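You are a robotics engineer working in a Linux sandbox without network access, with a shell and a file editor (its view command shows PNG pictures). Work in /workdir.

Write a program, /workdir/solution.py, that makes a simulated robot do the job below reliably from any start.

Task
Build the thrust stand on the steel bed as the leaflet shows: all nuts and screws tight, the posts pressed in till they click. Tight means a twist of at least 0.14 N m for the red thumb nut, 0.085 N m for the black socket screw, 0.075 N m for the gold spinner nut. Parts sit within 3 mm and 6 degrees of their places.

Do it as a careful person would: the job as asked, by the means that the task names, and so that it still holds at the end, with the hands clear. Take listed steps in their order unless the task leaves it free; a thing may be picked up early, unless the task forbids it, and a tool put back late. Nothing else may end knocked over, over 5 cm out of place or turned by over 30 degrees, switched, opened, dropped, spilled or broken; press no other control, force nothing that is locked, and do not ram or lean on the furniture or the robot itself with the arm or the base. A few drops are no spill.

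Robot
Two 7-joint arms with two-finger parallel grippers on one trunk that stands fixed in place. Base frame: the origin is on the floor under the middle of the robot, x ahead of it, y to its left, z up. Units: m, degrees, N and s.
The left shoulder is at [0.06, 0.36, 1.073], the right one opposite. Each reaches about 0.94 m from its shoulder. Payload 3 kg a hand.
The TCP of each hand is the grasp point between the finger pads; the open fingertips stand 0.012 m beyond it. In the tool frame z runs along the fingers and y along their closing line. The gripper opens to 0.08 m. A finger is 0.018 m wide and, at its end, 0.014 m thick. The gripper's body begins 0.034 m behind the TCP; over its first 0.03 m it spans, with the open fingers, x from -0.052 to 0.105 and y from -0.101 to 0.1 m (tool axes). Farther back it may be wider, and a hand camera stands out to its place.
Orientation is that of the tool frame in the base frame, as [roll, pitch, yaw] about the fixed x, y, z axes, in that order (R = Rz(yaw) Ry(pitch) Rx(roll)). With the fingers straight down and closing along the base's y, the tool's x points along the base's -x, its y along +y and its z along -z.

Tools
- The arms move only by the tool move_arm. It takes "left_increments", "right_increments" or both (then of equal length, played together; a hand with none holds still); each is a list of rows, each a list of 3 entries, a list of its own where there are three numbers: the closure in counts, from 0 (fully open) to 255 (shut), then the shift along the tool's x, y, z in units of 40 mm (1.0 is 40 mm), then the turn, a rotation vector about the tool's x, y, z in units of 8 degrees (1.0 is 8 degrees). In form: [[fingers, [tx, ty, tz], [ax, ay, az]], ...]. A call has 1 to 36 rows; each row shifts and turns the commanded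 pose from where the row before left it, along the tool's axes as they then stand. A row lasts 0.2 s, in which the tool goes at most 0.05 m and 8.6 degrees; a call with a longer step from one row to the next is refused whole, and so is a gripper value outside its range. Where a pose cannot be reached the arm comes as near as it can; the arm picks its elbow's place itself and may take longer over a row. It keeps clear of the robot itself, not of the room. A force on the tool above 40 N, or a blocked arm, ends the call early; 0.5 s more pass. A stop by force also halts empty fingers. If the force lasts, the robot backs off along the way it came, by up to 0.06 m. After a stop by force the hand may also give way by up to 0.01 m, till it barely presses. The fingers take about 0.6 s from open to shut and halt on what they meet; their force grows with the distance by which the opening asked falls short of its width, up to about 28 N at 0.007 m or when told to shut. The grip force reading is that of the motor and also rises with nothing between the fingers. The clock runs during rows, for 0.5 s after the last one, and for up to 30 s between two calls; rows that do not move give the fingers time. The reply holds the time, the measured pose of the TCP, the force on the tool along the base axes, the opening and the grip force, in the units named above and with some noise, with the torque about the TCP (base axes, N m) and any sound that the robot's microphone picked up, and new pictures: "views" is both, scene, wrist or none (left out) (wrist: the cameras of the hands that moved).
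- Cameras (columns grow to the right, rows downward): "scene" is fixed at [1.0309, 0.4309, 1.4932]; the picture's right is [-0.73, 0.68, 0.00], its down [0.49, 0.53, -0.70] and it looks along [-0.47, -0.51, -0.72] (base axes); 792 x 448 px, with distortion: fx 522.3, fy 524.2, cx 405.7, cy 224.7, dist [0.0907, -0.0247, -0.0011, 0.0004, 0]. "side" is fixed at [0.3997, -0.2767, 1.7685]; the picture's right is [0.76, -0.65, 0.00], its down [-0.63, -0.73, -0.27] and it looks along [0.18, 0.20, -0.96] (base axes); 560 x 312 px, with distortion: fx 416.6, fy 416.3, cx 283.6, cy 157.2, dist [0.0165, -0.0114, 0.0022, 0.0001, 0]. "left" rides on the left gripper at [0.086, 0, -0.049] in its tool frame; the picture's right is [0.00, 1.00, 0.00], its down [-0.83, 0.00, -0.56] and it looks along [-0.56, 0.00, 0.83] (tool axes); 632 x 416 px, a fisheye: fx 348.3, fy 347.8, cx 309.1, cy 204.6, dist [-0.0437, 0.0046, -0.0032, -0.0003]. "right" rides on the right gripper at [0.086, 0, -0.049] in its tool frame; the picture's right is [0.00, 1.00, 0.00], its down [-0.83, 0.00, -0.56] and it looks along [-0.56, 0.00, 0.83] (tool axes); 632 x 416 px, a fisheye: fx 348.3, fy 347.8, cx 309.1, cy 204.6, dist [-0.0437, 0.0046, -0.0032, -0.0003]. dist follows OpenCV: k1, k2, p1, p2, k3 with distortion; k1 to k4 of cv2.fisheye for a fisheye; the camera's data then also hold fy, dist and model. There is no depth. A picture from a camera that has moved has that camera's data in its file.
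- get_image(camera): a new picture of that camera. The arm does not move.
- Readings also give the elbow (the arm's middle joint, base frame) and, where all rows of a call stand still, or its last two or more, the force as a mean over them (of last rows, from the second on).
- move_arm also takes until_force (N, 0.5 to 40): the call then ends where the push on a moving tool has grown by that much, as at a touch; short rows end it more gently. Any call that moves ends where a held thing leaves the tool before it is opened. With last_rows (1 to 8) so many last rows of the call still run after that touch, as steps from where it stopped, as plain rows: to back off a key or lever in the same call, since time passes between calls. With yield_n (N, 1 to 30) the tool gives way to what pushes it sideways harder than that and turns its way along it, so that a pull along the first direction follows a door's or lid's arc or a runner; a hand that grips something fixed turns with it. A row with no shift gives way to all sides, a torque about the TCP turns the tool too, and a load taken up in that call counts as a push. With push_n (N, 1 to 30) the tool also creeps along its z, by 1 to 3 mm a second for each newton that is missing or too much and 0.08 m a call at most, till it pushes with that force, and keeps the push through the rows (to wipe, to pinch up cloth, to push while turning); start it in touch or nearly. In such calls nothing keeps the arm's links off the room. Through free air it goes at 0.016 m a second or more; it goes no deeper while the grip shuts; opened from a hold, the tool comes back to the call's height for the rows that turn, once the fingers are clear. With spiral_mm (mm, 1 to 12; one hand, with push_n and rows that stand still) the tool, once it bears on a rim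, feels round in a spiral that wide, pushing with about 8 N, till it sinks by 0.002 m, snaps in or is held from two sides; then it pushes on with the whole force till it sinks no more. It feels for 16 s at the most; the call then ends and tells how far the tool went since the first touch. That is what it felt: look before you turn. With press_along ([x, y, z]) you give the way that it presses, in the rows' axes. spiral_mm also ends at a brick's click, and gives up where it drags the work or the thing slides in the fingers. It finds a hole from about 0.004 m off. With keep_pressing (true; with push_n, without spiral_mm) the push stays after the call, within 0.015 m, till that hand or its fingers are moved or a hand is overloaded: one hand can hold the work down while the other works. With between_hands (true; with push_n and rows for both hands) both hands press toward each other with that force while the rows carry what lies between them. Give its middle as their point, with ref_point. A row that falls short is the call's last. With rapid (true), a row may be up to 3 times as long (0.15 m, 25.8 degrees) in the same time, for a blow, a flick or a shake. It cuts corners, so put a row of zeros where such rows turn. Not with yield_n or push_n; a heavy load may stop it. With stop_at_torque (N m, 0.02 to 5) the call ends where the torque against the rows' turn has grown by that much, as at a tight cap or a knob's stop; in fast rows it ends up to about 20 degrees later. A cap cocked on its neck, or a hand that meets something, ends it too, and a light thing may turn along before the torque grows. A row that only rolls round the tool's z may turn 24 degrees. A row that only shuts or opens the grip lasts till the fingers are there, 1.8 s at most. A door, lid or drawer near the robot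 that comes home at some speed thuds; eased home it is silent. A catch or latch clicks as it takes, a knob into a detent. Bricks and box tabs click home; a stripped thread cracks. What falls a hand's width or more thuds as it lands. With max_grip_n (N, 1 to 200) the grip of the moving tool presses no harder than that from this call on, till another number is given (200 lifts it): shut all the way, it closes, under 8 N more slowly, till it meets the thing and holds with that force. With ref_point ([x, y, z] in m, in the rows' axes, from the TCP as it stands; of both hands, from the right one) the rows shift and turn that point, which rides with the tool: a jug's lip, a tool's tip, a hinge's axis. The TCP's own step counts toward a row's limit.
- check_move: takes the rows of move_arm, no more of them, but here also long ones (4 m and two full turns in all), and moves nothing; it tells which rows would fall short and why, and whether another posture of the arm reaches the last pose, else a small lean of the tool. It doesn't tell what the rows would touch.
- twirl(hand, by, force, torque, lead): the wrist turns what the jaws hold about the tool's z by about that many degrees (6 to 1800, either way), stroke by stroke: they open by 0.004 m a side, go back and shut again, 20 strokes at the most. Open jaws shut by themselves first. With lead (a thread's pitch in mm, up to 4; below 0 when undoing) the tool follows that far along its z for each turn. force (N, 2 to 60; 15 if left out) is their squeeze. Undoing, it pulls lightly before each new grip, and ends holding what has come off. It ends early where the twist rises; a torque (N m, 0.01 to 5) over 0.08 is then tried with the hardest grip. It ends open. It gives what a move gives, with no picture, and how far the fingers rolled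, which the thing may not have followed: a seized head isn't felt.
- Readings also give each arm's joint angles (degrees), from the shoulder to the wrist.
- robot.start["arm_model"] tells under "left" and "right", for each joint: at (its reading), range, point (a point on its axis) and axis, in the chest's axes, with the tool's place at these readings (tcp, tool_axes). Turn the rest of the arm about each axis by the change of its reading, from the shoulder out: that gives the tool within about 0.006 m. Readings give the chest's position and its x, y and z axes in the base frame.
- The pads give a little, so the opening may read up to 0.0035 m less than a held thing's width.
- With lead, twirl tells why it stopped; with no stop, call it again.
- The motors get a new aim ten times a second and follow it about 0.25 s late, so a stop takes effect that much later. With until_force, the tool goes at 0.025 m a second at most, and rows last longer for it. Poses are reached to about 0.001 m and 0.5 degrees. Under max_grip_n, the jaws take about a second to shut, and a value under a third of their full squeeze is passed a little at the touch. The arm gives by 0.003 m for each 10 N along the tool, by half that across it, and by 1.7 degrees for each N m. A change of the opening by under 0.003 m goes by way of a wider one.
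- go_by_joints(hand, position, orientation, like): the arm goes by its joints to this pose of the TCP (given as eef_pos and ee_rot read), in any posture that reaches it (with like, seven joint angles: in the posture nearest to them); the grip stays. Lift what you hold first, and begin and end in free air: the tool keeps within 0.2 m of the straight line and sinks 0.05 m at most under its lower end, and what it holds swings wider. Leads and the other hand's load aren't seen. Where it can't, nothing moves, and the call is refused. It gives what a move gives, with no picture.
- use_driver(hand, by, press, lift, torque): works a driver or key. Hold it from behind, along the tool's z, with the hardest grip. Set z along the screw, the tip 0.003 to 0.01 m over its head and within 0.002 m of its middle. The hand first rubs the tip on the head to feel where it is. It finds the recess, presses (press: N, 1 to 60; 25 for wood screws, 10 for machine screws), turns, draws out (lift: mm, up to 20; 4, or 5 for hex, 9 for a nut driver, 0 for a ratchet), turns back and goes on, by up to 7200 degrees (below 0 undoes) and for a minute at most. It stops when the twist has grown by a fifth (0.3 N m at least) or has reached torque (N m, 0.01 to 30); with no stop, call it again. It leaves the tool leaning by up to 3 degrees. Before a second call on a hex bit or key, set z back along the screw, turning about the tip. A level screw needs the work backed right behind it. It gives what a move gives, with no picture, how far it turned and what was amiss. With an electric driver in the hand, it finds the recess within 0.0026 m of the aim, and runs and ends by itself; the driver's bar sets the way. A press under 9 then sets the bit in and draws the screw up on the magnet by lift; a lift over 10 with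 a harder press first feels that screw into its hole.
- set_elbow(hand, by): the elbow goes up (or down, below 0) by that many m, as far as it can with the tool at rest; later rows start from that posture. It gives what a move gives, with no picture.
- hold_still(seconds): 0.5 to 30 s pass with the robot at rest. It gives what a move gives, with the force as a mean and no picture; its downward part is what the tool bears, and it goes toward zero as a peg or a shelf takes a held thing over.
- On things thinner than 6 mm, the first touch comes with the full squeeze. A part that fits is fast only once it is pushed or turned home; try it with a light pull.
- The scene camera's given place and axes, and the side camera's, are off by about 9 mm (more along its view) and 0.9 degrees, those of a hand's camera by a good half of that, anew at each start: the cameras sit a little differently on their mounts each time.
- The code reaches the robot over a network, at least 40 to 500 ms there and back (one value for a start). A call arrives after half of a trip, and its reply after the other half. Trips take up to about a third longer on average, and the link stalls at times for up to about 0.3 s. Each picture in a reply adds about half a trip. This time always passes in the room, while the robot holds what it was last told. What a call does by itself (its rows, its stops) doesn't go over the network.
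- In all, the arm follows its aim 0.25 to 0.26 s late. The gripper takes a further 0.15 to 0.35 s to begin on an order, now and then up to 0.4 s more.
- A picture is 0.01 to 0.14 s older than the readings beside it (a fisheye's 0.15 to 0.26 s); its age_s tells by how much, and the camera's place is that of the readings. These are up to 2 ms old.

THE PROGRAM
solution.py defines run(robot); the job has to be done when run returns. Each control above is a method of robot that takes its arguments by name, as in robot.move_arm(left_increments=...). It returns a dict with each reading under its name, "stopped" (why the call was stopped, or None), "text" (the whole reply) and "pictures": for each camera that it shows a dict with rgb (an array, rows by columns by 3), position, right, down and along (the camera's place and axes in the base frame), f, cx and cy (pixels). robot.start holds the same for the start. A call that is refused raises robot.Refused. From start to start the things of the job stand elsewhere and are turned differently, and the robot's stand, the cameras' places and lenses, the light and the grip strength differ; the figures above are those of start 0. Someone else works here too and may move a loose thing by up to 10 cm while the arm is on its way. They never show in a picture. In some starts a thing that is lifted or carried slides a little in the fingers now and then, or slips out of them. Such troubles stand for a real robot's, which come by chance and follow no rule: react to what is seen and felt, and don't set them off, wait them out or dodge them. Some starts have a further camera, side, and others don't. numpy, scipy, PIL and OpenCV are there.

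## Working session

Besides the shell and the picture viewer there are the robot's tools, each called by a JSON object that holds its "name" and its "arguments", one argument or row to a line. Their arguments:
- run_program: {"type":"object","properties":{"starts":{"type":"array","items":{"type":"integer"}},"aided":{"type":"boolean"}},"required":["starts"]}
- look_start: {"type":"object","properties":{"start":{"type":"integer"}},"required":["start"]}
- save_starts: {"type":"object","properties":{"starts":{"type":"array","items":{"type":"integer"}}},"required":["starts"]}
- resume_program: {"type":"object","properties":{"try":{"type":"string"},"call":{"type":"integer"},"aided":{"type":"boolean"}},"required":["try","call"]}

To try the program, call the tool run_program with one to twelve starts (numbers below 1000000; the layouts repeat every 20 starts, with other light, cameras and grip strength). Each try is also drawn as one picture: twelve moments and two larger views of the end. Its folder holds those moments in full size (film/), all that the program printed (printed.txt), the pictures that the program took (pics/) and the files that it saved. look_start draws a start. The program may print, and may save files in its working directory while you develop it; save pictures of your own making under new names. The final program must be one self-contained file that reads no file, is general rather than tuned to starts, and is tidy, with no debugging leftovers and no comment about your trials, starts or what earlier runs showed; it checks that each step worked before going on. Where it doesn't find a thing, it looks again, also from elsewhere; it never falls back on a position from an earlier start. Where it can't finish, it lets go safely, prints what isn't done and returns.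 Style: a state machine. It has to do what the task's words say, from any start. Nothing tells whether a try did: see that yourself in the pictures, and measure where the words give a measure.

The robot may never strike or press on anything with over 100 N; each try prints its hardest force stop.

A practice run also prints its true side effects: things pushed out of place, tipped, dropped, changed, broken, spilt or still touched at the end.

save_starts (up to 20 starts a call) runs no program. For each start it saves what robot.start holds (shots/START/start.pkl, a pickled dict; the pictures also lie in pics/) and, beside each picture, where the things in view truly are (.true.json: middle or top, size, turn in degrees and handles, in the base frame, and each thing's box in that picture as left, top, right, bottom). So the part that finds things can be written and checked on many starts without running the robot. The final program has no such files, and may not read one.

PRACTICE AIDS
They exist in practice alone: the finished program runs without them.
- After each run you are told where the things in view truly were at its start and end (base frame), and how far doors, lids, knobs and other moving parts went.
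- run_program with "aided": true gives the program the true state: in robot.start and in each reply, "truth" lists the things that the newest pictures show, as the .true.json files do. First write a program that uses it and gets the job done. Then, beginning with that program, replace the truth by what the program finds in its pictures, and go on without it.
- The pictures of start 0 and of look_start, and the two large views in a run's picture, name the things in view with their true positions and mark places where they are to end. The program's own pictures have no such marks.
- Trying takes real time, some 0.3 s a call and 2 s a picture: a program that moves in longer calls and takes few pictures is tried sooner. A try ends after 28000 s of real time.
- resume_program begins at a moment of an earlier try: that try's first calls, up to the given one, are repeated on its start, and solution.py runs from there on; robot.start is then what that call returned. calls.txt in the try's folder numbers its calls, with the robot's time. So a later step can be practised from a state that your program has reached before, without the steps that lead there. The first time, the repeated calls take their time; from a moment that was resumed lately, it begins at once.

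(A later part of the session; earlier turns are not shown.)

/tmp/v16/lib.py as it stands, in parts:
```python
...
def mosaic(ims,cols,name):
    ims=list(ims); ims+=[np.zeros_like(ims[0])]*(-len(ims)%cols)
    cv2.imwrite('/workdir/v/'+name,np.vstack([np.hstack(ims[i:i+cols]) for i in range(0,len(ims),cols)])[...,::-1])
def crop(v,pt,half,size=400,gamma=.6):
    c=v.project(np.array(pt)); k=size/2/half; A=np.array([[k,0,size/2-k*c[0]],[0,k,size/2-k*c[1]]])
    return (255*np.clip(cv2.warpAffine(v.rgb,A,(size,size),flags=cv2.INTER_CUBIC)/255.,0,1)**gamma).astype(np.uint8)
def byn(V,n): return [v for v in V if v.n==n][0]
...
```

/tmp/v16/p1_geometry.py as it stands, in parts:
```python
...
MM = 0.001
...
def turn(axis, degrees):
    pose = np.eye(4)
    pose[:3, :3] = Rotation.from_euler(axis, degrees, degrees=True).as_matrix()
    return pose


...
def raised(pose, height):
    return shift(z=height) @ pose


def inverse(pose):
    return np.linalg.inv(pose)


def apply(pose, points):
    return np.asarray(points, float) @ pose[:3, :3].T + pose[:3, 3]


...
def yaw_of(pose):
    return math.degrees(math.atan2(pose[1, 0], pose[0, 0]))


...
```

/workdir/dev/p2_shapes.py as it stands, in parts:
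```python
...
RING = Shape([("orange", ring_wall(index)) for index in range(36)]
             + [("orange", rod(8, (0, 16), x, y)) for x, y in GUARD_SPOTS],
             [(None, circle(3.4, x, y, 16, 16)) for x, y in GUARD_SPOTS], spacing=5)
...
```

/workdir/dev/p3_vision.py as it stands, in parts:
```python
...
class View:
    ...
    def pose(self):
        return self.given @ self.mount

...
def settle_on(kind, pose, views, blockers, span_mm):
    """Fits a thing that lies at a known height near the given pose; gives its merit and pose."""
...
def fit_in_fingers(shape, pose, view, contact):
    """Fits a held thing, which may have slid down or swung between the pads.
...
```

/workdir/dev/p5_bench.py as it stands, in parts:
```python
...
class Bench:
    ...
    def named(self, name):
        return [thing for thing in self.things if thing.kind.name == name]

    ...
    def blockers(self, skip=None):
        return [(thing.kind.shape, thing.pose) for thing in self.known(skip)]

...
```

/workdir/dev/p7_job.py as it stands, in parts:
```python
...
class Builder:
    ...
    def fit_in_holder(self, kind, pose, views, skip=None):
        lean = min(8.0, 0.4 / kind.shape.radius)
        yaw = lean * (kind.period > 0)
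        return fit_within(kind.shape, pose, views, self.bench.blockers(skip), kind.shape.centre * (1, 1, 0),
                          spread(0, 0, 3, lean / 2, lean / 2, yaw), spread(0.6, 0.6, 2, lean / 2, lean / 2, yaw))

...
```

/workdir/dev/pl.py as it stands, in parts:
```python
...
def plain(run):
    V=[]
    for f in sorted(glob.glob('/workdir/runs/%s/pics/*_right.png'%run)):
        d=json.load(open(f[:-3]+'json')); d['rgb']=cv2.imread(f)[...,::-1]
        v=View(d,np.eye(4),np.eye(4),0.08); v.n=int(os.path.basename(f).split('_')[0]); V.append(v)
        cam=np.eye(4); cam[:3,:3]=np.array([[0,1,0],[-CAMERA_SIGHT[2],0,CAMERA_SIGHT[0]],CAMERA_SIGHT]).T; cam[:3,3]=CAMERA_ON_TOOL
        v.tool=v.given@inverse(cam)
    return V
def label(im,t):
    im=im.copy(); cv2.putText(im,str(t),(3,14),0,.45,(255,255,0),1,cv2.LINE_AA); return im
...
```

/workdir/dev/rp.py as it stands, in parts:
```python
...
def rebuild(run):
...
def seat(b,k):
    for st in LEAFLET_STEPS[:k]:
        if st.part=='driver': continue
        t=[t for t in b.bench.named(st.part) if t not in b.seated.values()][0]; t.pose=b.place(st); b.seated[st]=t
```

View /workdir/v/a.png

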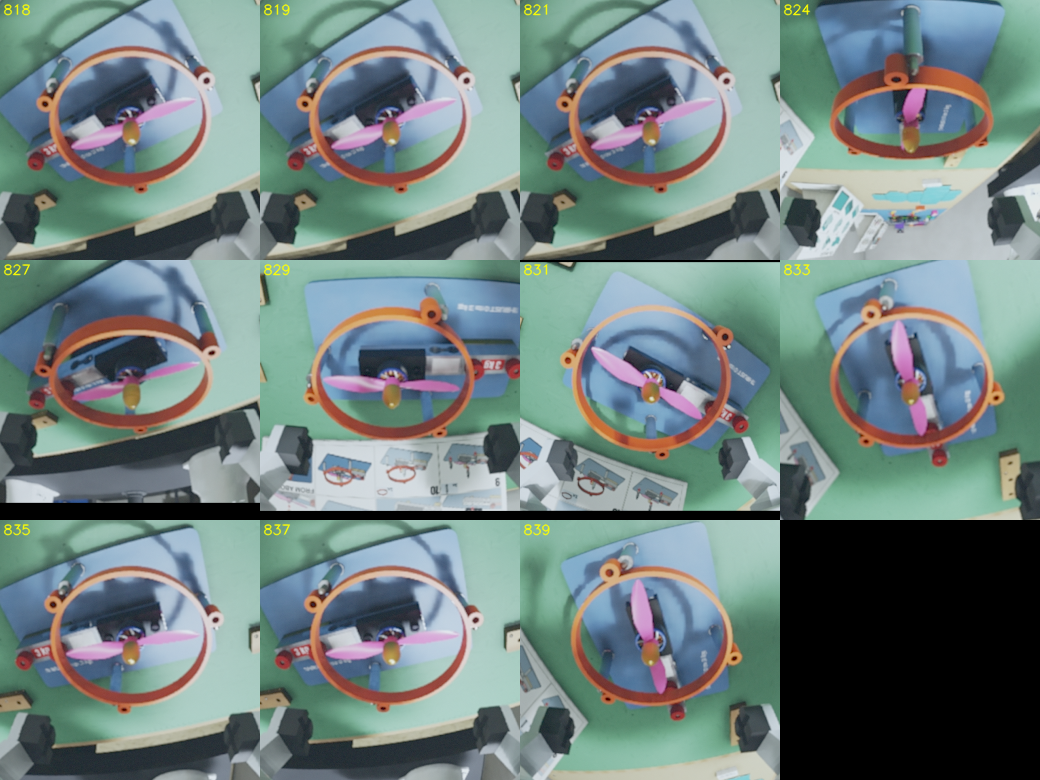

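```bash
cd /workdir/dev; cat rp.py; cat t83.py; sed -n 715,760p ../runs/023_start218/calls.txt | tr '\n' ';'; python3 t83.py 023_start218 764,772,775,789; sed -n 128,420p p3_vision.py
```

```text
# rebuilds the surveyed bench of a plain run from its pictures
from pl import *
def rebuild(run):
    V=plain(run); m=np.eye(4)
    for v in V: v.mount=m
    f='/workdir/dev/rp_%s.pk'%run
    b=Builder.__new__(Builder); b.bench=Bench(); b.seated={}; b.step=None; b.setbacks=0; b.agenda=list(LEAFLET_STEPS)
    if os.path.exists(f):
        m[:],b.bench.height,b.bench.mat,T=pickle.load(open(f,'rb')); b.bench.unseen_height=0
        for n,p in T: b.bench.add(n,p)
        return b,V
    it=iter(V); b.first_view=next(it)
    b.look_at=lambda *a,**k:[next(it)]
    s,p=best_of(b.bench.detect(KINDS['bed'],[b.first_view],area_round((0.62,-0.2),0.4,0.55)))
    b.bench.add('bed',p); b.bench.find_mat([b.first_view]); b.survey()
    pickle.dump((m,b.bench.height,b.bench.mat,[(t.kind.name,t.pose) for t in b.bench.things]),open(f,'wb'))
    return b,V
def forget(b,*names):
    for n in names:
        for t in b.bench.named(n): t.pose=None
def seat(b,k):
    for st in LEAFLET_STEPS[:k]:
        if st.part=='driver': continue
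        t=[t for t in b.bench.named(st.part) if t not in b.seated.values()][0]; t.pose=b.place(st); b.seated[st]=t
from pl import *
V=plain(sys.argv[1]); ns=list(map(int,sys.argv[2].split(',')))
mosaic([label((255*(cv2.resize(byn(V,n).rgb,(395,260),interpolation=cv2.INTER_AREA)/255).clip(0,1)**.7).astype(np.uint8),n) for n in ns],4,'a.png')
715 2241.2 s move_arm;716 2242.2 s move_arm;717 2250.5 s move_arm;718 2252.5 s move_arm;719 2253.5 s move_arm;720 2255.0 s move_arm;721 2256.0 s move_arm;722 2257.0 s move_arm;723 2258.0 s move_arm;724 2259.1 s move_arm;725 2261.5 s move_arm;726 2262.5 s move_arm;727 2264.0 s move_arm;728 2265.3 s move_arm;729 2268.1 s move_arm;730 2269.7 s move_arm;731 2271.5 s move_arm;732 2273.1 s move_arm;733 2274.1 s move_arm;734 2277.2 s move_arm;735 2278.2 s move_arm;736 2279.2 s move_arm;737 2280.2 s move_arm;738 2281.2 s move_arm;739 2282.2 s move_arm;740 2284.3 s move_arm;741 2285.9 s move_arm;742 2287.1 s move_arm;743 2289.4 s move_arm;744 2290.4 s move_arm;745 2291.4 s move_arm;746 2292.4 s move_arm;747 2293.4 s move_arm;748 2294.4 s move_arm;749 2296.6 s move_arm;750 2298.2 s move_arm;751 2299.4 s move_arm;752 2301.8 s move_arm;753 2302.8 s move_arm;754 2303.8 s move_arm;755 2304.9 s move_arm;756 2305.8 s move_arm;757 2306.8 s move_arm;758 2309.0 s move_arm;759 2310.6 s move_arm;760 2311.8 s move_arm;# Fitting a shape to pictures
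# --------------------------------------------------------------------------

SURE_MERIT, FAIR_MERIT, LEAST_MERIT = 0.5, 0.42, 0.3


def twist_pose(twist):
    pose = shift(*twist[:3])
    pose[:3, :3] = Rotation.from_rotvec(twist[3:]).as_matrix()
    return pose


def pose_twist(pose):
    return np.append(pose[:3, 3], Rotation.from_matrix(pose[:3, :3]).as_rotvec())


def spread(x=0.0, y=0.0, z=0.0, roll=0.0, pitch=0.0, yaw=0.0):
    """Uncertainty of a pose, from millimetres and degrees."""
    return np.append(np.array([x, y, z]) * MM, np.radians([roll, pitch, yaw])) + 1e-7


class Outline:
    """The edge points of a shape that a view shows."""

    def __init__(self, shape, pose, view, blockers=(), marks_only=False):
        to_eye = unit(apply(inverse(pose), view.pose[:3, 3]) - shape.points)
        facing = (shape.faces * to_eye[:, None]).sum(-1)
        rim = facing[:, 0] * facing[:, 1] < 0
        crease = shape.sharp & (facing.min(1) > 0.15)
        chosen = np.flatnonzero(crease & shape.marked if marks_only else rim | crease)
        chosen = chosen[view.sees(apply(pose, shape.points[chosen]), [(shape, pose), *blockers])]
        self.view = view
        self.local, self.along = shape.points[chosen], shape.along[chosen]
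        self.weights = np.where(rim | shape.marked, 1.0, 0.4)[chosen]
        self.place(pose)

    def place(self, pose):
        self.points = apply(pose, self.local)
        self.pixels = self.view.project(self.points)
        nudged = self.view.project(self.points[:, None] + 1e-5 * np.eye(3))
        self.slopes = (nudged - self.pixels[:, None]) / 1e-5
        self.tangents = unit(((self.along @ pose[:3, :3].T)[..., None] * self.slopes).sum(1))
        self.normals = self.tangents[:, ::-1] * [1, -1]

    def motion(self, frame):
        """Pixel motion (points, 6, 2) for a small twist of the shape in a frame."""
        slopes = self.slopes.swapaxes(1, 2)
        turning = np.cross((self.points - frame[:3, 3])[:, None], slopes)
        return np.concatenate([slopes @ frame[:3, :3], turning @ frame[:3, :3]], -1).swapaxes(1, 2)

    def match(self, reach):
        """Offset, along each normal, of the best edge within about so many
        pixels, and how clear that edge is."""
        steps = np.arange(-2 * reach - 1.5, 2 * reach + 1.51, 0.5)
        line = self.pixels[:, None] + steps[:, None] * self.normals[:, None]
        image = self.view.rgb
        colours = sum(sample(image, line + side * self.tangents[:, None]) for side in (-1, 0, 1)) / 3
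        strength = np.linalg.norm(contrast(colours[:, 4:] - colours[:, :-4],
                                           colours.mean(1, keepdims=True)), axis=-1)
        before, here, after = strength[:, :-2], strength[:, 1:-1], strength[:, 2:]
        peak = (here >= before) & (here > after)
        offsets = steps[3:-3] + 0.25 * (before - after) / np.minimum(before + after - 2 * here, -1e-9)
        merit = np.where(peak, np.sqrt(here) * saturate(here) * np.exp(-0.5 * (offsets / reach) ** 2), 0)
        best = np.arange(len(merit)), merit.argmax(1)
        return np.where(peak[best], offsets[best], 0), np.where(peak[best], saturate(here[best]), 0)


def outlines(shape, pose, views, blockers, marks_only=False):
    found = [Outline(shape, pose, view, blockers, marks_only) for view in views]
    return [outline for outline in found if len(outline.points) >= 8]


def search(shape, pose, views, frame, span, blockers=()):
    """The best pose on a grid of twists, within a span about the given one."""
    lines = outlines(shape, pose, views, blockers)
    if not lines:
        return pose
    motions = [line.motion(frame) for line in lines]
    pixels = span * np.linalg.norm(np.vstack(motions), axis=-1).mean(0)
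    for stride in np.arange(1.5, 12, 0.25):
        halves = np.round(pixels / stride).astype(int)
        if np.prod(2 * halves + 1) < 6000:
            break
    axes = [np.linspace(-1, 1, 2 * half + 1) * width * (half > 0) for half, width in zip(halves, span)]
    twists = np.stack(np.meshgrid(*axes, indexing="ij"), -1).reshape(-1, 6)
    total, count = np.zeros(len(twists)), 0
    for line, motion in zip(lines, motions):
        field = edge_field(line.view.rgb)
        field = cv2.GaussianBlur(np.dstack([field.real, field.imag]), (0, 0), stride / 2)
        few = slice(None, None, len(motion) // 120 + 1)
        found = sample(field, line.pixels[few, None] + twists @ motion[few])
        angles = 2 * np.arctan2(line.normals[few, 1], line.normals[few, 0])
        wanted = np.stack([np.cos(angles), np.sin(angles)], -1)[:, None]
        total += line.weights[few] @ np.maximum((found * wanted).sum(-1), 0)
        count += line.weights[few].sum()
    best = twists[np.argmax(total / count * (1 - 0.08 * ((twists / span) ** 2).sum(1)))]
    return frame @ twist_pose(best) @ inverse(frame) @ pose


def refine(shape, pose, views, frame, doubt, blockers=(), reaches=(3, 2, 1.5, 1, 1),
           marks_only=False, mount_doubt=None):
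    """Moves the pose, and with mount_doubt also the views' mount, till the
    shape's edges lie on those in the pictures."""
    mount = views[0].mount
    stiffness = np.append(doubt, spread() if mount_doubt is None else mount_doubt) ** -2.0
    twist, start = np.zeros(6), inverse(frame) @ pose
    for index, reach in enumerate(reaches):
        if index % 3 == 0:
            lines = outlines(shape, pose, views, blockers, marks_only)
        if not lines:
            break
        rows, offsets, weights = [], [], []
        for line in lines:
            line.place(pose)
            offset, clearness = line.match(reach)
            motion = np.hstack([line.motion(frame @ shift(*twist[:3])), -line.motion(line.view.pose)])
            rows.append((motion * line.normals[:, None]).sum(-1))
            offsets.append(offset)
            weights.append(clearness * line.weights)
        rows, offsets, weights = np.vstack(rows), np.hstack(offsets), np.hstack(weights)
        drift = np.append(twist, 0 * twist if mount_doubt is None else pose_twist(mount))
        step = np.zeros(12)
        for _ in range(4):
            trust = 0.5 * weights / (1 + ((offsets - rows @ step) / (0.5 * reach)) ** 2) ** 2
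            step = np.linalg.solve(rows.T * trust @ rows + np.diag(stiffness),
                                   rows.T @ (trust * offsets) - stiffness * drift)
        twist += step[:6]
        pose = frame @ twist_pose(twist) @ start
        if mount_doubt is not None:
            mount[:] = mount @ twist_pose(step[6:])
    return pose


def agreement(shape, pose, views, blockers=()):
    """The share of the shape's edges, and of its worst paint, that the views bear out."""
    hits, edges, painted = 0.0, 0.0, {}
    for line in outlines(shape, pose, views, blockers):
        offsets, clearness = line.match(1.0)
        hits += line.weights @ (clearness * np.exp(-0.5 * (offsets / 0.9) ** 2))
        edges += line.weights.sum()
        to_eye = unit(apply(inverse(pose), line.view.pose[:3, 3]) - shape.skin)
        chosen = np.flatnonzero(((shape.skin_normals * to_eye).sum(1) > 0.3) & (shape.paints != ""))
        chosen = chosen[line.view.sees(apply(pose, shape.skin[chosen]), [(shape, pose), *blockers])]
        for paint in set(shape.paints[chosen]):
            pixels = line.view.project(apply(pose, shape.skin[chosen[shape.paints[chosen] == paint]]))
            painted.setdefault(paint, []).extend(likeness(paint, line.view.colours(pixels[None])[0]))
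    shares = [np.mean(painted[paint]) if len(painted.get(paint, ())) >= 6 else 0.4
              for paint in set(shape.paints) - {""}]
    return hits / max(edges, 12), float(min(shares, default=1.0))


def share_in_sight(shape, pose, views, blockers):
    """How much of the shape's outline the blockers leave to be seen."""
    seen, whole = (sum(len(line.points) for line in outlines(shape, pose, views, others))
                   for others in (blockers, ()))
    return seen / max(whole, 1)


def nearest_views(point, views, count=3):
    showing = [view for view in views if view.sees(point[None], ())[0]]
    return sorted(showing, key=lambda view: np.linalg.norm(view.pose[:3, 3] - point))[:count]


# --------------------------------------------------------------------------
# Searching the bench
# --------------------------------------------------------------------------

class TopView:
    """Several views laid over each other in one level plane; rows run along y."""

    def __init__(self, views, area, height, step):
        self.step = step
        self.xs, self.ys = (np.arange(low, high, step) for low, high in area)
        grid = np.stack(np.broadcast_arrays(self.xs[None], self.ys[:, None], height), -1)
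        self.layers, self.weights = [], []
        for view in views:
            pixels = view.project(grid)
            rise = max(view.pose[2, 3] - height, 20 * MM)
            sharpness = (rise / np.linalg.norm(grid - view.pose[:3, 3], axis=-1)) ** 6 / rise ** 2
            smooth = cv2.GaussianBlur(view.rgb, (0, 0), 0.35 * step * view.focus[0] / rise)
            self.layers.append(sample(smooth, pixels))
            self.weights.append(sharpness * view.holds(pixels) * view.clear_of_fingers(pixels))
        self.weights = (self.weights / (np.sum(self.weights, 0) + 1e-3)).astype(np.float32)

    def blend(self, measure):
        return sum(weight * measure(layer) for layer, weight in zip(self.layers, self.weights))

    def paint(self, name):
        return self.blend(lambda layer: likeness(name, layer)).astype(np.float32)


def likely_spots(shape, rest, level, yaws, views, area, count):
    """Poses (the rest pose, shifted and turned) that make the shape's outline at
    a level, and its main paint, agree best with the views."""
    step = float(np.clip(shape.radius / 28, 1.5 * MM, 5 * MM))
    margin = shape.radius + 15 * MM
    top = TopView(views, [(low - margin, high + margin) for low, high in area], level, step)
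    above = apply(inverse(rest), [0, 0, 10.0])
    facing = shape.faces @ unit(above)
    points, skin = apply(rest, shape.points), apply(rest, shape.skin)
    shown = ((facing.max(1) > 0.01) & (shape.sharp | (facing.min(1) <= 0.01))
             & (np.abs(points[:, 2] - level) < 9 * MM) & ~shape.shades(shape.points, above))
    if not shown.any():
        return []
    names, counts = np.unique(shape.paints[shape.paints != ""], return_counts=True)
    paint = names[counts.argmax()] if len(names) else None
    painted = (shape.paints == paint) & (np.abs(skin[:, 2] - level) < 25 * MM) & ~shape.shades(shape.skin, above)
    edges = cv2.GaussianBlur(top.blend(edge_field).view(np.float32).reshape(len(top.ys), -1, 2), (0, 0), 0.7)
    maps = [edges[..., 0], edges[..., 1]] + ([top.paint(paint)] if painted.any() else [])
    half = int(np.linalg.norm(skin[:, :2], axis=1).max() / step) + 6

    def stamp(spots, values, yaw):
        kernel = np.zeros((2 * half + 1, 2 * half + 1), np.float32)
        columns, rows = (np.round(apply(turn("z", yaw), spots)[:, :2] / step).astype(int) + half).T
        np.add.at(kernel, (rows, columns), values)
        return kernel

    best, best_yaw = np.full(maps[0].shape, -1.0), np.zeros(maps[0].shape)
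    for yaw in yaws:
        along = shape.along[shown] @ (turn("z", yaw) @ rest)[:2, :3].T
        wanted = -(along[:, 0] + 1j * along[:, 1]) ** 2 / shown.sum()
        kernels = [stamp(points[shown], wanted.real, yaw), stamp(points[shown], wanted.imag, yaw)]
        inside, whole = stamp(skin[painted], 1, yaw) > 0, np.uint8(stamp(skin, 1, yaw) > 0)
        around = cv2.dilate(whole, np.ones((9, 9))) - cv2.dilate(whole, np.ones((5, 5)))
        kernels.append(np.float32(0.5 * inside / max(inside.sum(), 1) - 0.4 * around / around.sum()))
        response = sum(cv2.filter2D(image, -1, kernel, borderType=cv2.BORDER_CONSTANT)
                       for image, kernel in zip(maps, kernels))
        best_yaw[response > best] = yaw
        best = np.maximum(best, response)
    within_x, within_y = ((low <= line) & (line <= high) for line, (low, high) in zip((top.xs, top.ys), area))
    rows, columns = np.nonzero((best >= cv2.dilate(best, np.ones((9, 9)))) & within_x & within_y[:, None])
    order = np.argsort(-best[rows, columns])[:count]
    return [flat(top.xs[column], top.ys[row], 0, best_yaw[row, column]) @ rest
            for row, column in zip(rows[order], columns[order])]


def upright_frame(shape, pose):
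    return shift(*apply(pose, shape.centre))


def merit(shape, pose, views, blockers=()):
    edges, paint = agreement(shape, pose, views, blockers)
    return edges * (0.4 + 0.6 * min(1.0, paint / 0.5))


def settle_on(kind, pose, views, blockers, span_mm):
    """Fits a thing that lies at a known height near the given pose; gives its merit and pose."""
    shape = kind.shape
    turns = kind.period > 0 or 30 < lean_of(pose) < 150
    span_degrees = min(12.0, math.degrees(span_mm * MM / shape.radius)) * turns
    pose = search(shape, pose, views, upright_frame(shape, pose),
                  spread(span_mm, span_mm, yaw=span_degrees), blockers)
    pose = refine(shape, pose, views, upright_frame(shape, pose), spread(3, 3, yaw=5 * turns), blockers)
    return merit(shape, pose, views, blockers), pose


def fit_within(shape, pose, views, blockers, pivot, span, doubt):
    """Searches and refines a pose, turning the shape about a point of its own."""
    pose = search(shape, pose, views, shift(*apply(pose, pivot)), span, blockers)
    pose = refine(shape, pose, views, shift(*apply(pose, pivot)), doubt, blockers)
    return merit(shape, pose, views, blockers), pose


def fit_in_fingers(shape, pose, view, contact):
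    """Fits a held thing, which may have slid down or swung between the pads.
    A slide hardly shows from straight above, so such a view needs more to prove one."""
    line = view.tool[:3, 1]
    frame = shift(*apply(view.tool, contact))
    frame[:3, :3] = np.stack([unit(np.cross(line, UP)), line, unit(UP - line[2] * line)], 1)
    from_above = unit(view.pose[:3, 3] - frame[:3, 3])[2] > 0.9

    def fit(change, span, doubt, dock):
        moved = search(shape, frame @ change @ inverse(frame) @ pose, [view], frame, span)
        moved = refine(shape, moved, [view], frame, doubt)
        return merit(shape, moved, [view]) - dock - 0.15 * from_above, moved

    def swung(angle):
        return fit(turn("z", angle), spread(1.5, 0, 1.5, yaw=6), spread(1, 0.3, 1, 0.3, 1, 3), 0.05)

    def slid(depth):
        return fit(shift(z=-depth * MM), spread(2.5, 0, 4, 0, min(12, 0.25 / shape.radius)),
                   spread(1, 0.3, 2, 0.3, 3, 0.5), 0.002 * depth)

    steady = refine(shape, pose, [view], frame, spread(0.5, 0.3, 0.7, 0.3, 0.7, 0.5))
    fits = [(merit(shape, steady, [view]) + 0.06, steady), swung(0)]
    fits += [slid(depth) for depth in (0, 7, 14, 21) if depth * MM < 0.6 * shape.radius]
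    if shape is PROPELLER and best_of(fits)[0] < SURE_MERIT + 0.1:
        fits += [swung(angle) for angle in (-36, -24, -12, 12, 24, 36)]
    return best_of(fits)


def best_of(fits):
    return max(fits, key=lambda fit: fit[0], default=(0.0, None))
```

View /workdir/v/a.png

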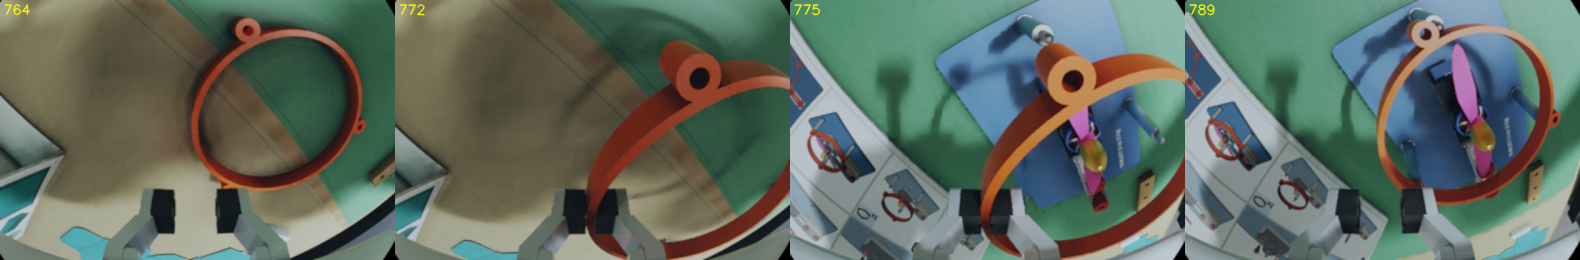

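```bash
cd /workdir/dev; cat > t100.py <<'EOF'
from rp import *
b,V=rebuild('023_start218'); W=b.bench
ring=W.named('guard ring')[0]; print('survey ring',ps(ring.pose))
p0=ring.pose.copy(); seat(b,13); b.step=RING_STEP
v=byn(V,764)
for y in range(-12,13,4):
    s,p=settle_on(ring.kind,p0@turn('z',y),[v],W.blockers(ring),4); print('764 from',y,'%.3f'%s,ps(p))
s,p=settle_on(ring.kind,p0,[v],W.blockers(ring),4)
v=byn(V,772); v.opening=4.5*MM
hold=inverse(v.tool)@raised(p,v.tool[2,3]-0.755+0.0)
print('hold guess',ps(hold))
for n in(772,775):
    v=byn(V,n); v.opening=4.5*MM
    s,q=fit_in_fingers(RING,v.tool@hold,v,np.array([0,0,4*MM])); hold=inverse(v.tool)@q; print(n,'%.3f'%s,ps(q),'rel place',ps(inverse(b.place(RING_STEP))@q))
ring.pose=None
place=b.place(RING_STEP); print('place',ps(place))
for ns in([789],[819],[821,824],[827,829,831],[835],[837,839]):
    vs=[byn(V,n) for n in ns]
    out=[]
    for y in (-16,-8,0,8,16):
        s,p=b.fit_in_holder(ring.kind,raised(place,1.5*MM)@turn('z',y),vs,ring); r=inverse(place)@p
        out.append('%d: %.3f y%.1f z%.1f xy%.1f'%(y,s,yaw_of(r),r[2,3]*1e3,np.hypot(*r[:2,3])*1e3))
    print(ns,' | '.join(out))
EOF
time python3 t100.py
```

```text
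survey ring (631.4,11.2,739.9 y106.2 l0.0)
764 from -12 0.531 (630.6,10.7,739.9 y95.3 l0.0)
764 from -8 0.553 (630.6,10.7,739.9 y98.5 l0.0)
764 from -4 0.582 (630.6,10.7,739.9 y101.8 l0.0)
764 from 0 0.707 (630.7,10.7,739.9 y106.3 l0.0)
764 from 4 0.592 (630.6,10.7,739.9 y109.8 l0.0)
764 from 8 0.546 (630.7,10.7,739.9 y114.2 l0.0)
764 from 12 0.517 (630.6,10.8,739.9 y117.3 l0.0)
hold guess (0.5,70.5,15.4 y-150.1 l179.5)
772 0.550 (629.8,11.4,787.5 y106.3 l1.1) rel place (-386.5,91.5,-17.9 y-163.7 l1.1)
775 0.500 (536.1,-375.8,852.0 y30.2 l0.6) rel place (0.6,-2.3,46.6 y120.2 l0.6)
place (538.4,-375.2,805.4 y-90.0 l0.0)
[789] -16: 0.520 y-18.3 z4.5 xy0.3 | -8: 0.569 y-5.6 z4.4 xy0.5 | 0: 0.438 y2.8 z2.9 xy0.5 | 8: 0.754 y7.3 z4.3 xy0.5 | 16: 0.313 y17.7 z2.3 xy0.3
[819] -16: 0.562 y-14.9 z0.8 xy1.2 | -8: 0.541 y-7.6 z0.8 xy1.2 | 0: 0.588 y0.7 z0.8 xy1.2 | 8: 0.779 y8.6 z0.5 xy1.3 | 16: 0.598 y16.1 z0.8 xy1.1
[821, 824] -16: 0.587 y-15.3 z0.1 xy1.9 | -8: 0.593 y-4.7 z0.0 xy1.9 | 0: 0.627 y0.9 z0.0 xy1.9 | 8: 0.832 y8.3 z-0.0 xy2.0 | 16: 0.638 y16.2 z0.0 xy1.9
[827, 829, 831] -16: 0.551 y-14.3 z0.5 xy1.5 | -8: 0.564 y-5.5 z0.5 xy1.5 | 0: 0.596 y0.6 z0.4 xy1.5 | 8: 0.802 y8.3 z0.4 xy1.5 | 16: 0.584 y16.4 z0.5 xy1.4
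[835] -16: 0.535 y-14.1 z0.7 xy1.2 | -8: 0.536 y-6.6 z0.9 xy1.1 | 0: 0.602 y0.8 z0.6 xy1.3 | 8: 0.809 y8.3 z0.2 xy1.5 | 16: 0.532 y16.3 z0.7 xy1.2
[837, 839] -16: 0.559 y-13.9 z0.2 xy1.6 | -8: 0.588 y-7.0 z0.2 xy1.6 | 0: 0.616 y0.6 z0.2 xy1.6 | 8: 0.826 y8.4 z0.2 xy1.6 | 16: 0.594 y16.2 z0.2 xy1.6
real	0m31.240s
user	0m31.457s
sys	0m0.872s
```

```bash
cd /workdir/dev; for s in 207 216 217 218; do echo "== $s"; cat ../runs/023_start$s/printed.txt | cut -c1-100 | uniq -c; grep -v " move_arm$" ../runs/023_start$s/calls.txt | awk '{printf "%s:%s:%s ", $1,$2,$4}' | cut -c1-1500; echo; done; python3 pl.py 023_start207 | tr ';' '\n' | awk '$1>270' | tr '\n' ';'
```

```text
== 207
      1 Setback: the fingers did not get the spacer.
      1 Setback: the screw is no longer in its hole.
      1 Setback: the screw can't be found.
      2 Setback: the right arm was stopped on its way: stopped in row 2 (right hand): the arm was blocked; t
      1 Setback: the right arm was stopped on its way: stopped in row 3 (right hand): the arm was blocked; t
      1 Setback: the right arm was stopped on its way: stopped in row 2 (right hand): the arm was blocked (f
      4 Setback: the spinner nut has to be gripped anew.
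      1 The thrust stand is built.
45:107.9:go_by_joints 150:379.4:twirl 159:451.2:twirl 169:488.3:twirl 209:606.2:twirl 220:679.2:twirl 231:725.6:twirl 344:962.1:use_driver 360:1004.3:use_driver 408:1196.2:go_by_joints 445:1352.7:go_by_joints 478:1511.1:use_driver 482:1572.3:use_driver 485:1596.9:use_driver 500:1673.2:use_driver 506:1732.7:use_driver 509:1795.3:use_driver 515:1815.4:use_driver 679:2158.7:go_by_joints 759:2338.0:go_by_joints 792:2458.6:twirl 803:2537.3:twirl 957:2762.8:go_by_joints 

== 216
      1 Setback: the driver has not turned the screw.
      2 Setback: the spinner nut has to be gripped anew.
      1 The thrust stand is built.
116:282.7:twirl 127:356.5:twirl 135:402.1:twirl 172:520.0:twirl 183:594.8:twirl 194:664.3:twirl 318:904.8:use_driver 323:917.7:go_by_joints 338:995.7:use_driver 340:1050.6:use_driver 354:1126.0:use_driver 359:1194.0:use_driver 365:1264.0:use_driver 371:1293.8:use_driver 518:1656.6:twirl 529:1737.5:twirl 650:1918.7:go_by_joints 

== 217
      1 Setback: the fingers did not get the spacer.
      9 Setback: the driver touched something too early.
      1 Setback: the post has slipped out of the fingers.
      1 Setback: the right arm was stopped on its way: stopped in row 2 (right hand): the held thing left th
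      1 The thrust stand is built.
47:120.9:go_by_joints 155:403.7:twirl 164:477.5:twirl 173:516.0:twirl 202:626.1:twirl 213:702.4:twirl 221:749.1:twirl 333:981.5:use_driver 335:1042.5:use_driver 337:1106.0:use_driver 351:1179.0:use_driver 357:1221.0:use_driver 372:1310.4:use_driver 374:1368.3:use_driver 380:1430.3:use_driver 473:1605.4:go_by_joints 479:1622.2:go_by_joints 501:1720.6:twirl 509:1798.4:twirl 

== 218
      2 Setback: the spinner nut has to be gripped anew.
      1 Setback: the guard ring is not seen at its place.
      1 The thrust stand is built.
31:78.5:go_by_joints 159:389.9:twirl 169:465.6:twirl 179:504.5:twirl 219:628.2:twirl 227:701.9:twirl 237:742.0:twirl 246:759.4:go_by_joints 342:1021.4:go_by_joints 392:1142.9:go_by_joints 413:1249.3:use_driver 419:1314.8:use_driver 423:1368.9:use_driver 429:1397.5:use_driver 442:1471.7:use_driver 448:1524.4:use_driver 454:1588.7:use_driver 457:1593.7:go_by_joints 533:1741.9:go_by_joints 610:1991.5:twirl 621:2075.9:twirl 

 1010 (581.9,-138.0,948.6 y-75.0 l0.2); 1011 (582.0,-138.0,948.6 y-75.0 l0.2); 1013 (576.3,-140.6,939.5 y-75.0 l0.2); 1015 (489.7,-149.9,903.5 y-15.1 l30.1); 271 (585.4,-44.1,850.9 y42.0 l0.2); 273 (600.9,-165.0,855.7 y42.3 l9.6); 275 (592.7,-176.9,856.8 y-47.8 l0.3); 277 (440.0,-315.1,825.6 y-16.4 l4.6); 286 (436.2,-312.5,801.6 y-16.9 l4.6); 288 (589.4,-174.5,835.9 y90.4 l4.5); 300 (586.6,-173.6,854.3 y90.4 l4.5); 303 (404.6,-363.0,829.3 y7.2 l4.7); 317 (405.6,-362.5,805.1 y7.3 l4.5); 321 (585.1,-144.4,843.8 y97.8 l4.7); 332 (586.7,-145.2,862.8 y97.6 l4.5); 334 (440.5,-255.8,833.5 y30.1 l4.6); 345 (440.9,-256.5,805.9 y30.1 l4.6); 348 (590.0,-201.5,847.9 y82.8 l4.7); 361 (588.8,-202.6,864.7 y82.7 l5.0); 363 (507.0,-426.6,931.0 y29.9 l0.6); 370 (508.0,-427.1,904.4 y31.3 l1.0); 373 (587.1,-147.8,950.3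 y60.0 l0.3); 391 (588.1,-151.1,951.9 y-60.0 l0.3); 407 (510.1,-427.6,932.3 y29.9 l0.2); 420 (510.9,-424.7,920.9 y30.2 l0.5); 422 (571.0,-122.4,940.9 y-60.1 l9.8); 424 (541.0,-71.6,919.3 y-60.0 l10.1); 426 (568.9,-215.6,855.7 y-95.2 l9.8); 429 (541.3,-211.1,925.5 y24.8 l0.3); 431 (582.3,-203.2,894.0 y145.0 l0.4); 433 (586.5,-160.8,849.4 y-95.2 l9.8); 435 (556.8,-151.8,918.8 y24.8 l0.2); 437 (597.4,-145.8,885.2 y144.9 l0.4); 442 (500.4,-259.9,805.8 y-95.1 l9.7); 444 (471.4,-254.5,875.0 y25.0 l0.3); 446 (513.3,-247.0,843.1 y145.2 l0.5); 448 (497.8,-366.7,956.9 y0.1 l25.1); 450 (497.4,-146.2,956.3 y-0.0 l25.0); 455 (461.1,94.2,954.1 y0.1 l14.9); 457 (641.8,94.1,951.4 y0.1 l9.7); 459 (640.1,-143.2,949.2 y-0.3 l9.7); 462 (640.1,-365.5,948.8 y-0.3 l9.7); 464 (573.5,-171.8,854.6 y-94.7 l9.8); 466 (544.3,-165.6,923.4 y24.9 l0.5); 468 (585.0,-159.2,889.8 y145.0 l0.1); 472 (601.7,-174.5,814.1 y-95.0 l10.1); 474 (637.2,-140.0,884.8 y25.3 l29.8); 477 (614.2,-160.4,851.3 y144.9 l0.2); 481 (352.1,-336.9,809.9 y-50.0 l9.8); 483 (348.9,-315.5,882.0 y24.8 l19.8); 485 (361.7,-337.7,842.5 y145.0 l10.1); 495 (686.0,-222.1,902.4 y145.4 l20.3); 497 (507.5,-267.9,877.7 y55.3 l30.2); 499 (594.8,-170.5,851.1 y-69.9 l9.7); 501 (564.8,-177.8,921.4 y50.1 l0.2); 503 (599.0,-152.8,886.1 y169.9 l0.3); 506 (509.8,-425.9,930.0 y146.5 l0.9); 516 (511.4,-426.4,905.8 y149.7 l1.9); 519 (587.0,-150.2,952.5 y-179.9 l0.1); 540 (586.7,-197.4,951.8 y30.3 l0.2); 570 (510.4,-427.4,935.3 y150.5 l0.3); 588 (510.3,-428.9,918.0 y150.0 l0.5); 591 (626.9,-373.9,838.7 y101.9 l0.5); 601 (629.0,-377.6,813.3 y101.9 l0.5); 603 (587.3,-174.4,873.6 y90.2 l0.3); 621 (585.9,-176.9,884.9 y89.8 l1.6); 623 (450.0,-77.6,825.1 y104.8 l0.6); 630 (449.1,-78.4,798.8 y97.2 l0.2); 632 (585.3,-174.2,871.2 y67.9 l0.2); 644 (418.2,-71.9,811.6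 y-69.5 l9.8); 646 (388.7,-81.8,881.7 y50.1 l0.1); 648 (424.7,-55.1,848.2 y170.4 l0.4); 650 (411.7,-52.5,822.0 y165.5 l0.4); 660 (411.3,-51.6,798.6 y157.8 l0.4); 662 (588.4,-175.1,874.0 y120.1 l0.3); 671 (427.2,-150.0,812.7 y-44.9 l9.7); 673 (403.3,-169.6,881.6 y75.0 l0.4); 675 (425.5,-132.8,845.9 y-164.9 l0.2); 686 (415.8,-135.0,798.1 y45.0 l9.7); 694 (418.2,-183.0,813.8 y-95.0 l9.9); 696 (385.9,-178.4,882.5 y24.8 l0.2); 698 (431.1,-170.0,850.3 y144.8 l0.2); 704 (421.0,-163.6,800.0 y-157.6 l10.4); 713 (417.8,-152.6,814.0 y-70.1 l9.9); 715 (389.1,-160.5,882.5 y50.0 l0.2); 717 (423.6,-135.2,850.5 y170.2 l0.2); 726 (413.0,-133.1,800.2 y-157.5 l9.7); 738 (426.8,-175.8,812.7 y-44.9 l9.6); 740 (403.0,-196.8,882.3 y75.0 l0.3); 742 (426.0,-159.0,847.4 y-165.2 l0.3); 752 (412.5,-161.3,800.8 y-157.5 l10.3); 763 (423.3,-153.5,814.8 y-80.1 l9.7); 765 (388.1,-148.8,883.1 y25.2 l0.3); 767 (430.6,-141.6,851.3 y145.2 l0.3); 769 (420.8,-133.1,824.9 y149.9 l0.3); 779 (422.2,-132.3,798.4 y149.9 l0.5); 781 (585.4,-174.3,871.1 y150.3 l6.1); 790 (420.2,-69.6,813.5 y-70.0 l10.1); 792 (390.4,-78.6,881.8 y50.1 l0.5); 794 (426.6,-53.7,850.9 y170.0 l0.4); 796 (413.1,-52.7,823.1 y172.6 l0.4); 805 (411.6,-51.9,798.9 y172.6 l0.1); 807 (585.2,-173.7,870.0 y157.4 l4.7); 818 (426.6,-146.1,813.9 y-44.8 l9.8); 820 (403.5,-167.0,883.6 y74.9 l0.2); 822 (425.3,-128.2,849.4 y-164.8 l0.3); 824 (413.5,-131.5,825.8 y-164.8 l0.3); 835 (412.0,-130.2,802.3 y-165.1 l0.2); 837 (587.2,-174.6,876.1 y-179.8 l0.4); 853 (588.9,-175.0,900.9 y-120.4 l0.5); 865 (587.8,-171.3,884.4 y49.9 l0.4); 867 (491.3,42.2,868.3 y75.0 l0.1); 877 (491.1,46.5,841.1 y67.7 l0.7); 880 (587.5,-254.6,833.8 y89.9 l0.5); 896 (587.6,-256.7,841.5 y89.9 l0.3); 898 (486.0,91.7,867.5 y120.0 l0.3); 908 (490.2,92.2,840.5 y106.2 l1.1); 911 (653.5,-133.7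,835.2 y74.9 l0.2); 921 (656.4,-132.3,853.0 y74.9 l0.3); 923 (491.2,135.6,865.0 y97.6 l0.3); 933 (489.6,135.1,841.2 y89.9 l0.6); 936 (516.6,-133.8,832.3 y23.0 l0.3); 953 (518.1,-134.7,852.4 y22.5 l0.5); 955 (683.0,111.7,823.1 y-31.8 l0.1); 965 (681.5,115.8,801.2 y-31.9 l0.6); 968 (524.7,-212.1,864.8 y-60.2 l0.2); 982 (523.7,-210.3,882.9 y-60.3 l0.3);
```

```bash
cd /workdir/dev; cat ../runs/021_*/printed.txt | cut -c1-70 | sort | uniq -c | sort -rn; ls ../runs/023_start207/film; cat ../runs/023_start207/pics/485_right.json | cut -c1-600; cat > t101.py <<'EOF'
from pl import *
def sheet(items,pt,half,cols=8):
    ims=[]
    for run,ns in items:
        V=plain(run)
        for n in ns:
            v=byn(V,n); p=apply(v.tool,np.array(pt)*MM)
            ims.append(label(crop(v,p,half*MM*348/np.linalg.norm(v.pose[:3,3]-p),size=200,gamma=.5),'%s %d'%(run[-3:],n)))
    mosaic(ims,cols,'a.png')
if __name__=='__main__':
    sheet(eval(sys.argv[1]),eval(sys.argv[2]),float(sys.argv[3]))
EOF
python3 t101.py "[('023_start207',[630,632,660,662,686,704,726,752,779,781,805,807,835,837])]" "(0,0,4)" 22; for s in 216 218 219; do python3 pl.py 023_start$s | tr ';' '\n' | sort -n | awk '$1>400 && $1<680' | tr '\n' ';'; echo; echo; done
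```

```text
     10 The thrust stand is built.
      5 Setback: the screw can't be found.
      3 Setback: the propeller can't be found.
      3 Setback: the fingers did not get the thumb nut.
      3 Setback: the driver can't be found.
      2 Setback: the screw is no longer in its hole.
      2 Setback: the propeller is not seen at its place.
      2 Setback: the fingers met something on their way to the driver.
      1 Setback: the spacer has slipped out of the fingers.
      1 Setback: the screw is no longer where it was.
      1 Setback: the screw has slipped out of the fingers.
      1 Setback: the motor is no longer where it was.
      1 Setback: the guard ring has slipped out of the fingers.
      1 Setback: the fingers met something on their way to the spacer.
      1 Setback: the driver is not seen at its place.
      1 Setback: the driver is no longer where it was.
      1 Setback: the driver has slipped out of the fingers.
      1 Setback: the driver has not turned the screw.
      1 Not done: screw, screw, driver, propeller, spinner nut, post, post, po
      1 Not done: screw, driver, propeller, spinner nut, post, post, post, gua
00_0s.png
01_48s.png
02_115s.png
03_188s.png
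04_261s.png
05_543s.png
06_852s.png
07_1344s.png
08_1597s.png
09_1921s.png
10_2365s.png
11_2767s.png
{"position": [0.438, -0.3913, 0.8756], "right": [-0.5743, -0.8187, -0.0018], "down": [-0.5883, 0.4111, 0.6963], "along": [-0.5693, 0.401, -0.7178], "f": 348.3, "cx": 309.1, "cy": 204.6, "fy": 347.8, "dist": [-0.0437, 0.0046, -0.0032, -0.0003], "model": "fisheye", "age_s": 0.208}
 416 (559.6,-427.6,932.6 y29.9 l0.5); 426 (559.0,-426.9,916.5 y30.0 l0.7); 429 (676.4,-377.1,836.2 y102.1 l0.1); 438 (678.0,-376.4,812.8 y101.6 l0.1); 440 (638.0,-178.5,875.2 y90.5 l1.0); 453 (639.9,-175.6,883.7 y90.5 l0.7); 467 (618.8,-496.0,802.6 y-89.9 l5.1); 478 (470.2,-73.1,813.7 y-70.0 l9.6); 480 (439.7,-81.1,882.7 y50.0 l0.2); 482 (475.5,-55.6,850.1 y169.9 l0.5); 484 (462.3,-53.1,823.5 y165.1 l0.6); 494 (464.1,-53.2,798.1 y164.6 l0.3); 496 (637.0,-173.9,870.7 y142.6 l6.5); 505 (476.3,-196.7,813.7 y-44.9 l9.7); 508 (453.4,-217.1,882.4 y75.2 l0.2); 510 (475.0,-178.6,849.3 y-165.0 l0.4); 512 (462.9,-182.6,822.4 y-165.0 l0.4); 523 (458.9,-183.2,798.5 y-165.4 l0.4); 525 (635.7,-175.4,870.4 y-172.1 l4.3); 535 (458.7,-153.6,812.3 y-94.8 l9.9); 537 (428.4,-149.4,882.1 y24.8 l0.2); 540 (471.9,-141.3,849.5 y145.0 l0.1); 542 (460.0,-133.4,822.2 y149.9 l0.1); 550 (460.9,-132.5,799.2 y157.5 l0.1); 552 (637.9,-176.1,872.4 y157.5 l0.1); 568 (637.6,-175.1,895.8 y-113.3 l0.4); 579 (638.2,-175.4,883.6 y65.4 l0.8); 582 (540.0,45.7,866.6 y82.3 l0.2); 592 (540.7,45.6,840.5 y75.2 l0.2); 595 (636.6,-255.6,835.1 y89.6 l0.5); 611 (637.4,-254.1,852.4 y89.7 l0.1); 613 (539.8,92.4,865.4 y112.6 l0.3); 623 (539.5,91.3,841.0 y97.7 l0.6); 626 (707.0,-136.1,836.1 y59.8 l1.7); 642 (703.7,-137.2,839.2 y60.1 l2.5); 644 (541.2,136.5,868.6 y81.9 l0.2); 655 (539.1,135.5,841.9 y74.9 l0.5); 658 (570.2,-136.4,835.7 y22.4 l0.3); 670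 (566.1,-137.8,842.0 y22.5 l0.2); 672 (661.8,138.0,824.3 y106.2 l0.3); 679 (660.8,138.3,798.8 y106.2 l0.3);

 403 (410.1,-324.2,841.8 y145.2 l9.9); 405 (390.5,-307.0,833.1 y-172.5 l10.1); 416 (391.8,-306.6,808.3 y-172.4 l10.4); 419 (537.8,-402.3,847.3 y91.3 l10.1); 435 (539.1,-404.2,867.3 y90.9 l10.0); 439 (457.9,-626.7,931.3 y30.2 l0.2); 447 (457.3,-626.8,906.1 y28.4 l0.3); 450 (537.1,-352.5,950.7 y60.3 l0.3); 481 (536.9,-397.3,950.7 y-14.6 l0.5); 509 (458.8,-628.3,934.3 y30.0 l0.5); 525 (460.3,-627.8,919.9 y30.0 l0.2); 528 (577.1,-576.2,840.8 y102.4 l0.1); 536 (578.2,-576.8,811.7 y101.9 l0.1); 538 (537.1,-378.5,874.2 y91.0 l0.5); 557 (535.9,-376.4,882.5 y90.0 l0.8); 572 (368.7,-700.8,800.0 y-97.2 l10.1); 582 (638.6,-162.8,815.6 y-70.1 l9.7); 586 (610.1,-172.0,884.2 y50.0 l0.3); 588 (646.1,-146.9,850.0 y169.9 l0.1); 590 (631.8,-144.2,823.8 y172.5 l0.1); 601 (634.5,-142.6,799.1 y173.0 l0.5); 603 (536.1,-374.6,870.8 y136.0 l0.2); 612 (675.9,-149.7,818.2 y-44.9 l9.5); 614 (652.2,-171.0,886.2 y74.9 l0.3); 616 (675.1,-132.1,852.2 y-165.0 l0.3); 618 (661.8,-143.7,824.7 y-179.9 l0.2); 626 (659.7,-142.1,798.2 y172.6 l0.2); 628 (537.3,-374.3,870.9 y98.5 l6.4); 638 (622.2,-167.4,812.6 y-94.7 l9.9); 640 (590.4,-161.8,882.7 y25.0 l0.5); 642 (633.8,-153.8,849.7 y145.2 l0.0); 644 (621.5,-145.5,821.7 y120.3 l0.3); 651 (623.3,-146.9,797.0 y112.7 l0.3); 653 (537.0,-374.3,873.0 y83.3 l0.3); 667 (538.7,-377.0,894.1 y-147.3 l0.7); 678 (537.9,-374.7,884.6 y14.3 l1.0);

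 409 (558.9,-425.9,920.5 y30.0 l0.4); 412 (678.5,-378.0,837.3 y102.4 l0.3); 422 (678.5,-377.8,812.9 y102.3 l0.4); 424 (638.5,-176.8,873.9 y90.1 l0.7); 441 (640.1,-176.0,884.6 y90.6 l0.4); 449 (434.7,-320.5,801.4 y15.1 l4.8); 458 (471.9,-150.6,813.3 y-70.2 l9.7); 460 (443.0,-159.2,882.1 y49.8 l0.3); 462 (479.1,-133.8,849.8 y169.8 l0.2); 465 (465.8,-131.3,823.2 y165.0 l0.2); 473 (464.4,-133.3,798.3 y157.3 l0.3); 475 (637.6,-173.3,873.0 y150.4 l6.0); 484 (476.0,-175.3,814.2 y-44.8 l10.0); 486 (452.2,-197.2,883.9 y75.1 l0.5); 488 (475.1,-158.2,850.2 y-165.0 l0.5); 490 (461.8,-163.0,825.1 y-165.0 l0.5); 501 (461.4,-162.1,798.2 y-165.1 l0.1); 503 (638.1,-174.6,872.3 y-172.0 l0.4); 520 (638.6,-176.1,893.3 y-122.9 l0.2); 532 (639.6,-174.8,884.3 y46.4 l0.4); 534 (538.5,44.5,867.3 y67.0 l0.1); 544 (539.8,44.9,843.1 y59.8 l0.6); 547 (637.4,-254.4,836.4 y82.7 l0.2); 558 (636.3,-254.9,842.4 y82.5 l0.3); 560 (537.9,92.1,868.2 y112.2 l0.2); 570 (540.0,90.3,841.5 y97.7 l1.1); 573 (707.2,-133.5,838.2 y60.2 l1.5); 589 (703.4,-135.5,840.9 y59.9 l1.7); 591 (539.8,135.6,870.1 y82.7 l0.4); 600 (539.9,134.7,843.2 y74.6 l0.3); 603 (569.0,-135.5,832.4 y23.0 l1.8); 619 (567.1,-136.1,852.9 y22.5 l1.5); 621 (709.0,57.6,825.7 y22.9 l0.5); 623 (692.4,52.5,825.1 y8.2 l0.4); 632 (692.0,52.2,798.4 y8.0 l0.2); 634 (687.6,-223.0,866.1 y48.8 l0.3); 648 (686.2,-224.2,881.8 y49.1 l0.4); 674 (614.1,-203.5,945.8 y60.3 l0.3); 675 (614.1,-203.5,945.9 y60.3 l0.3); 677 (597.9,-243.6,917.6 y60.0 l20.0); 679 (568.9,-134.9,917.7 y-29.8 l20.3);
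```

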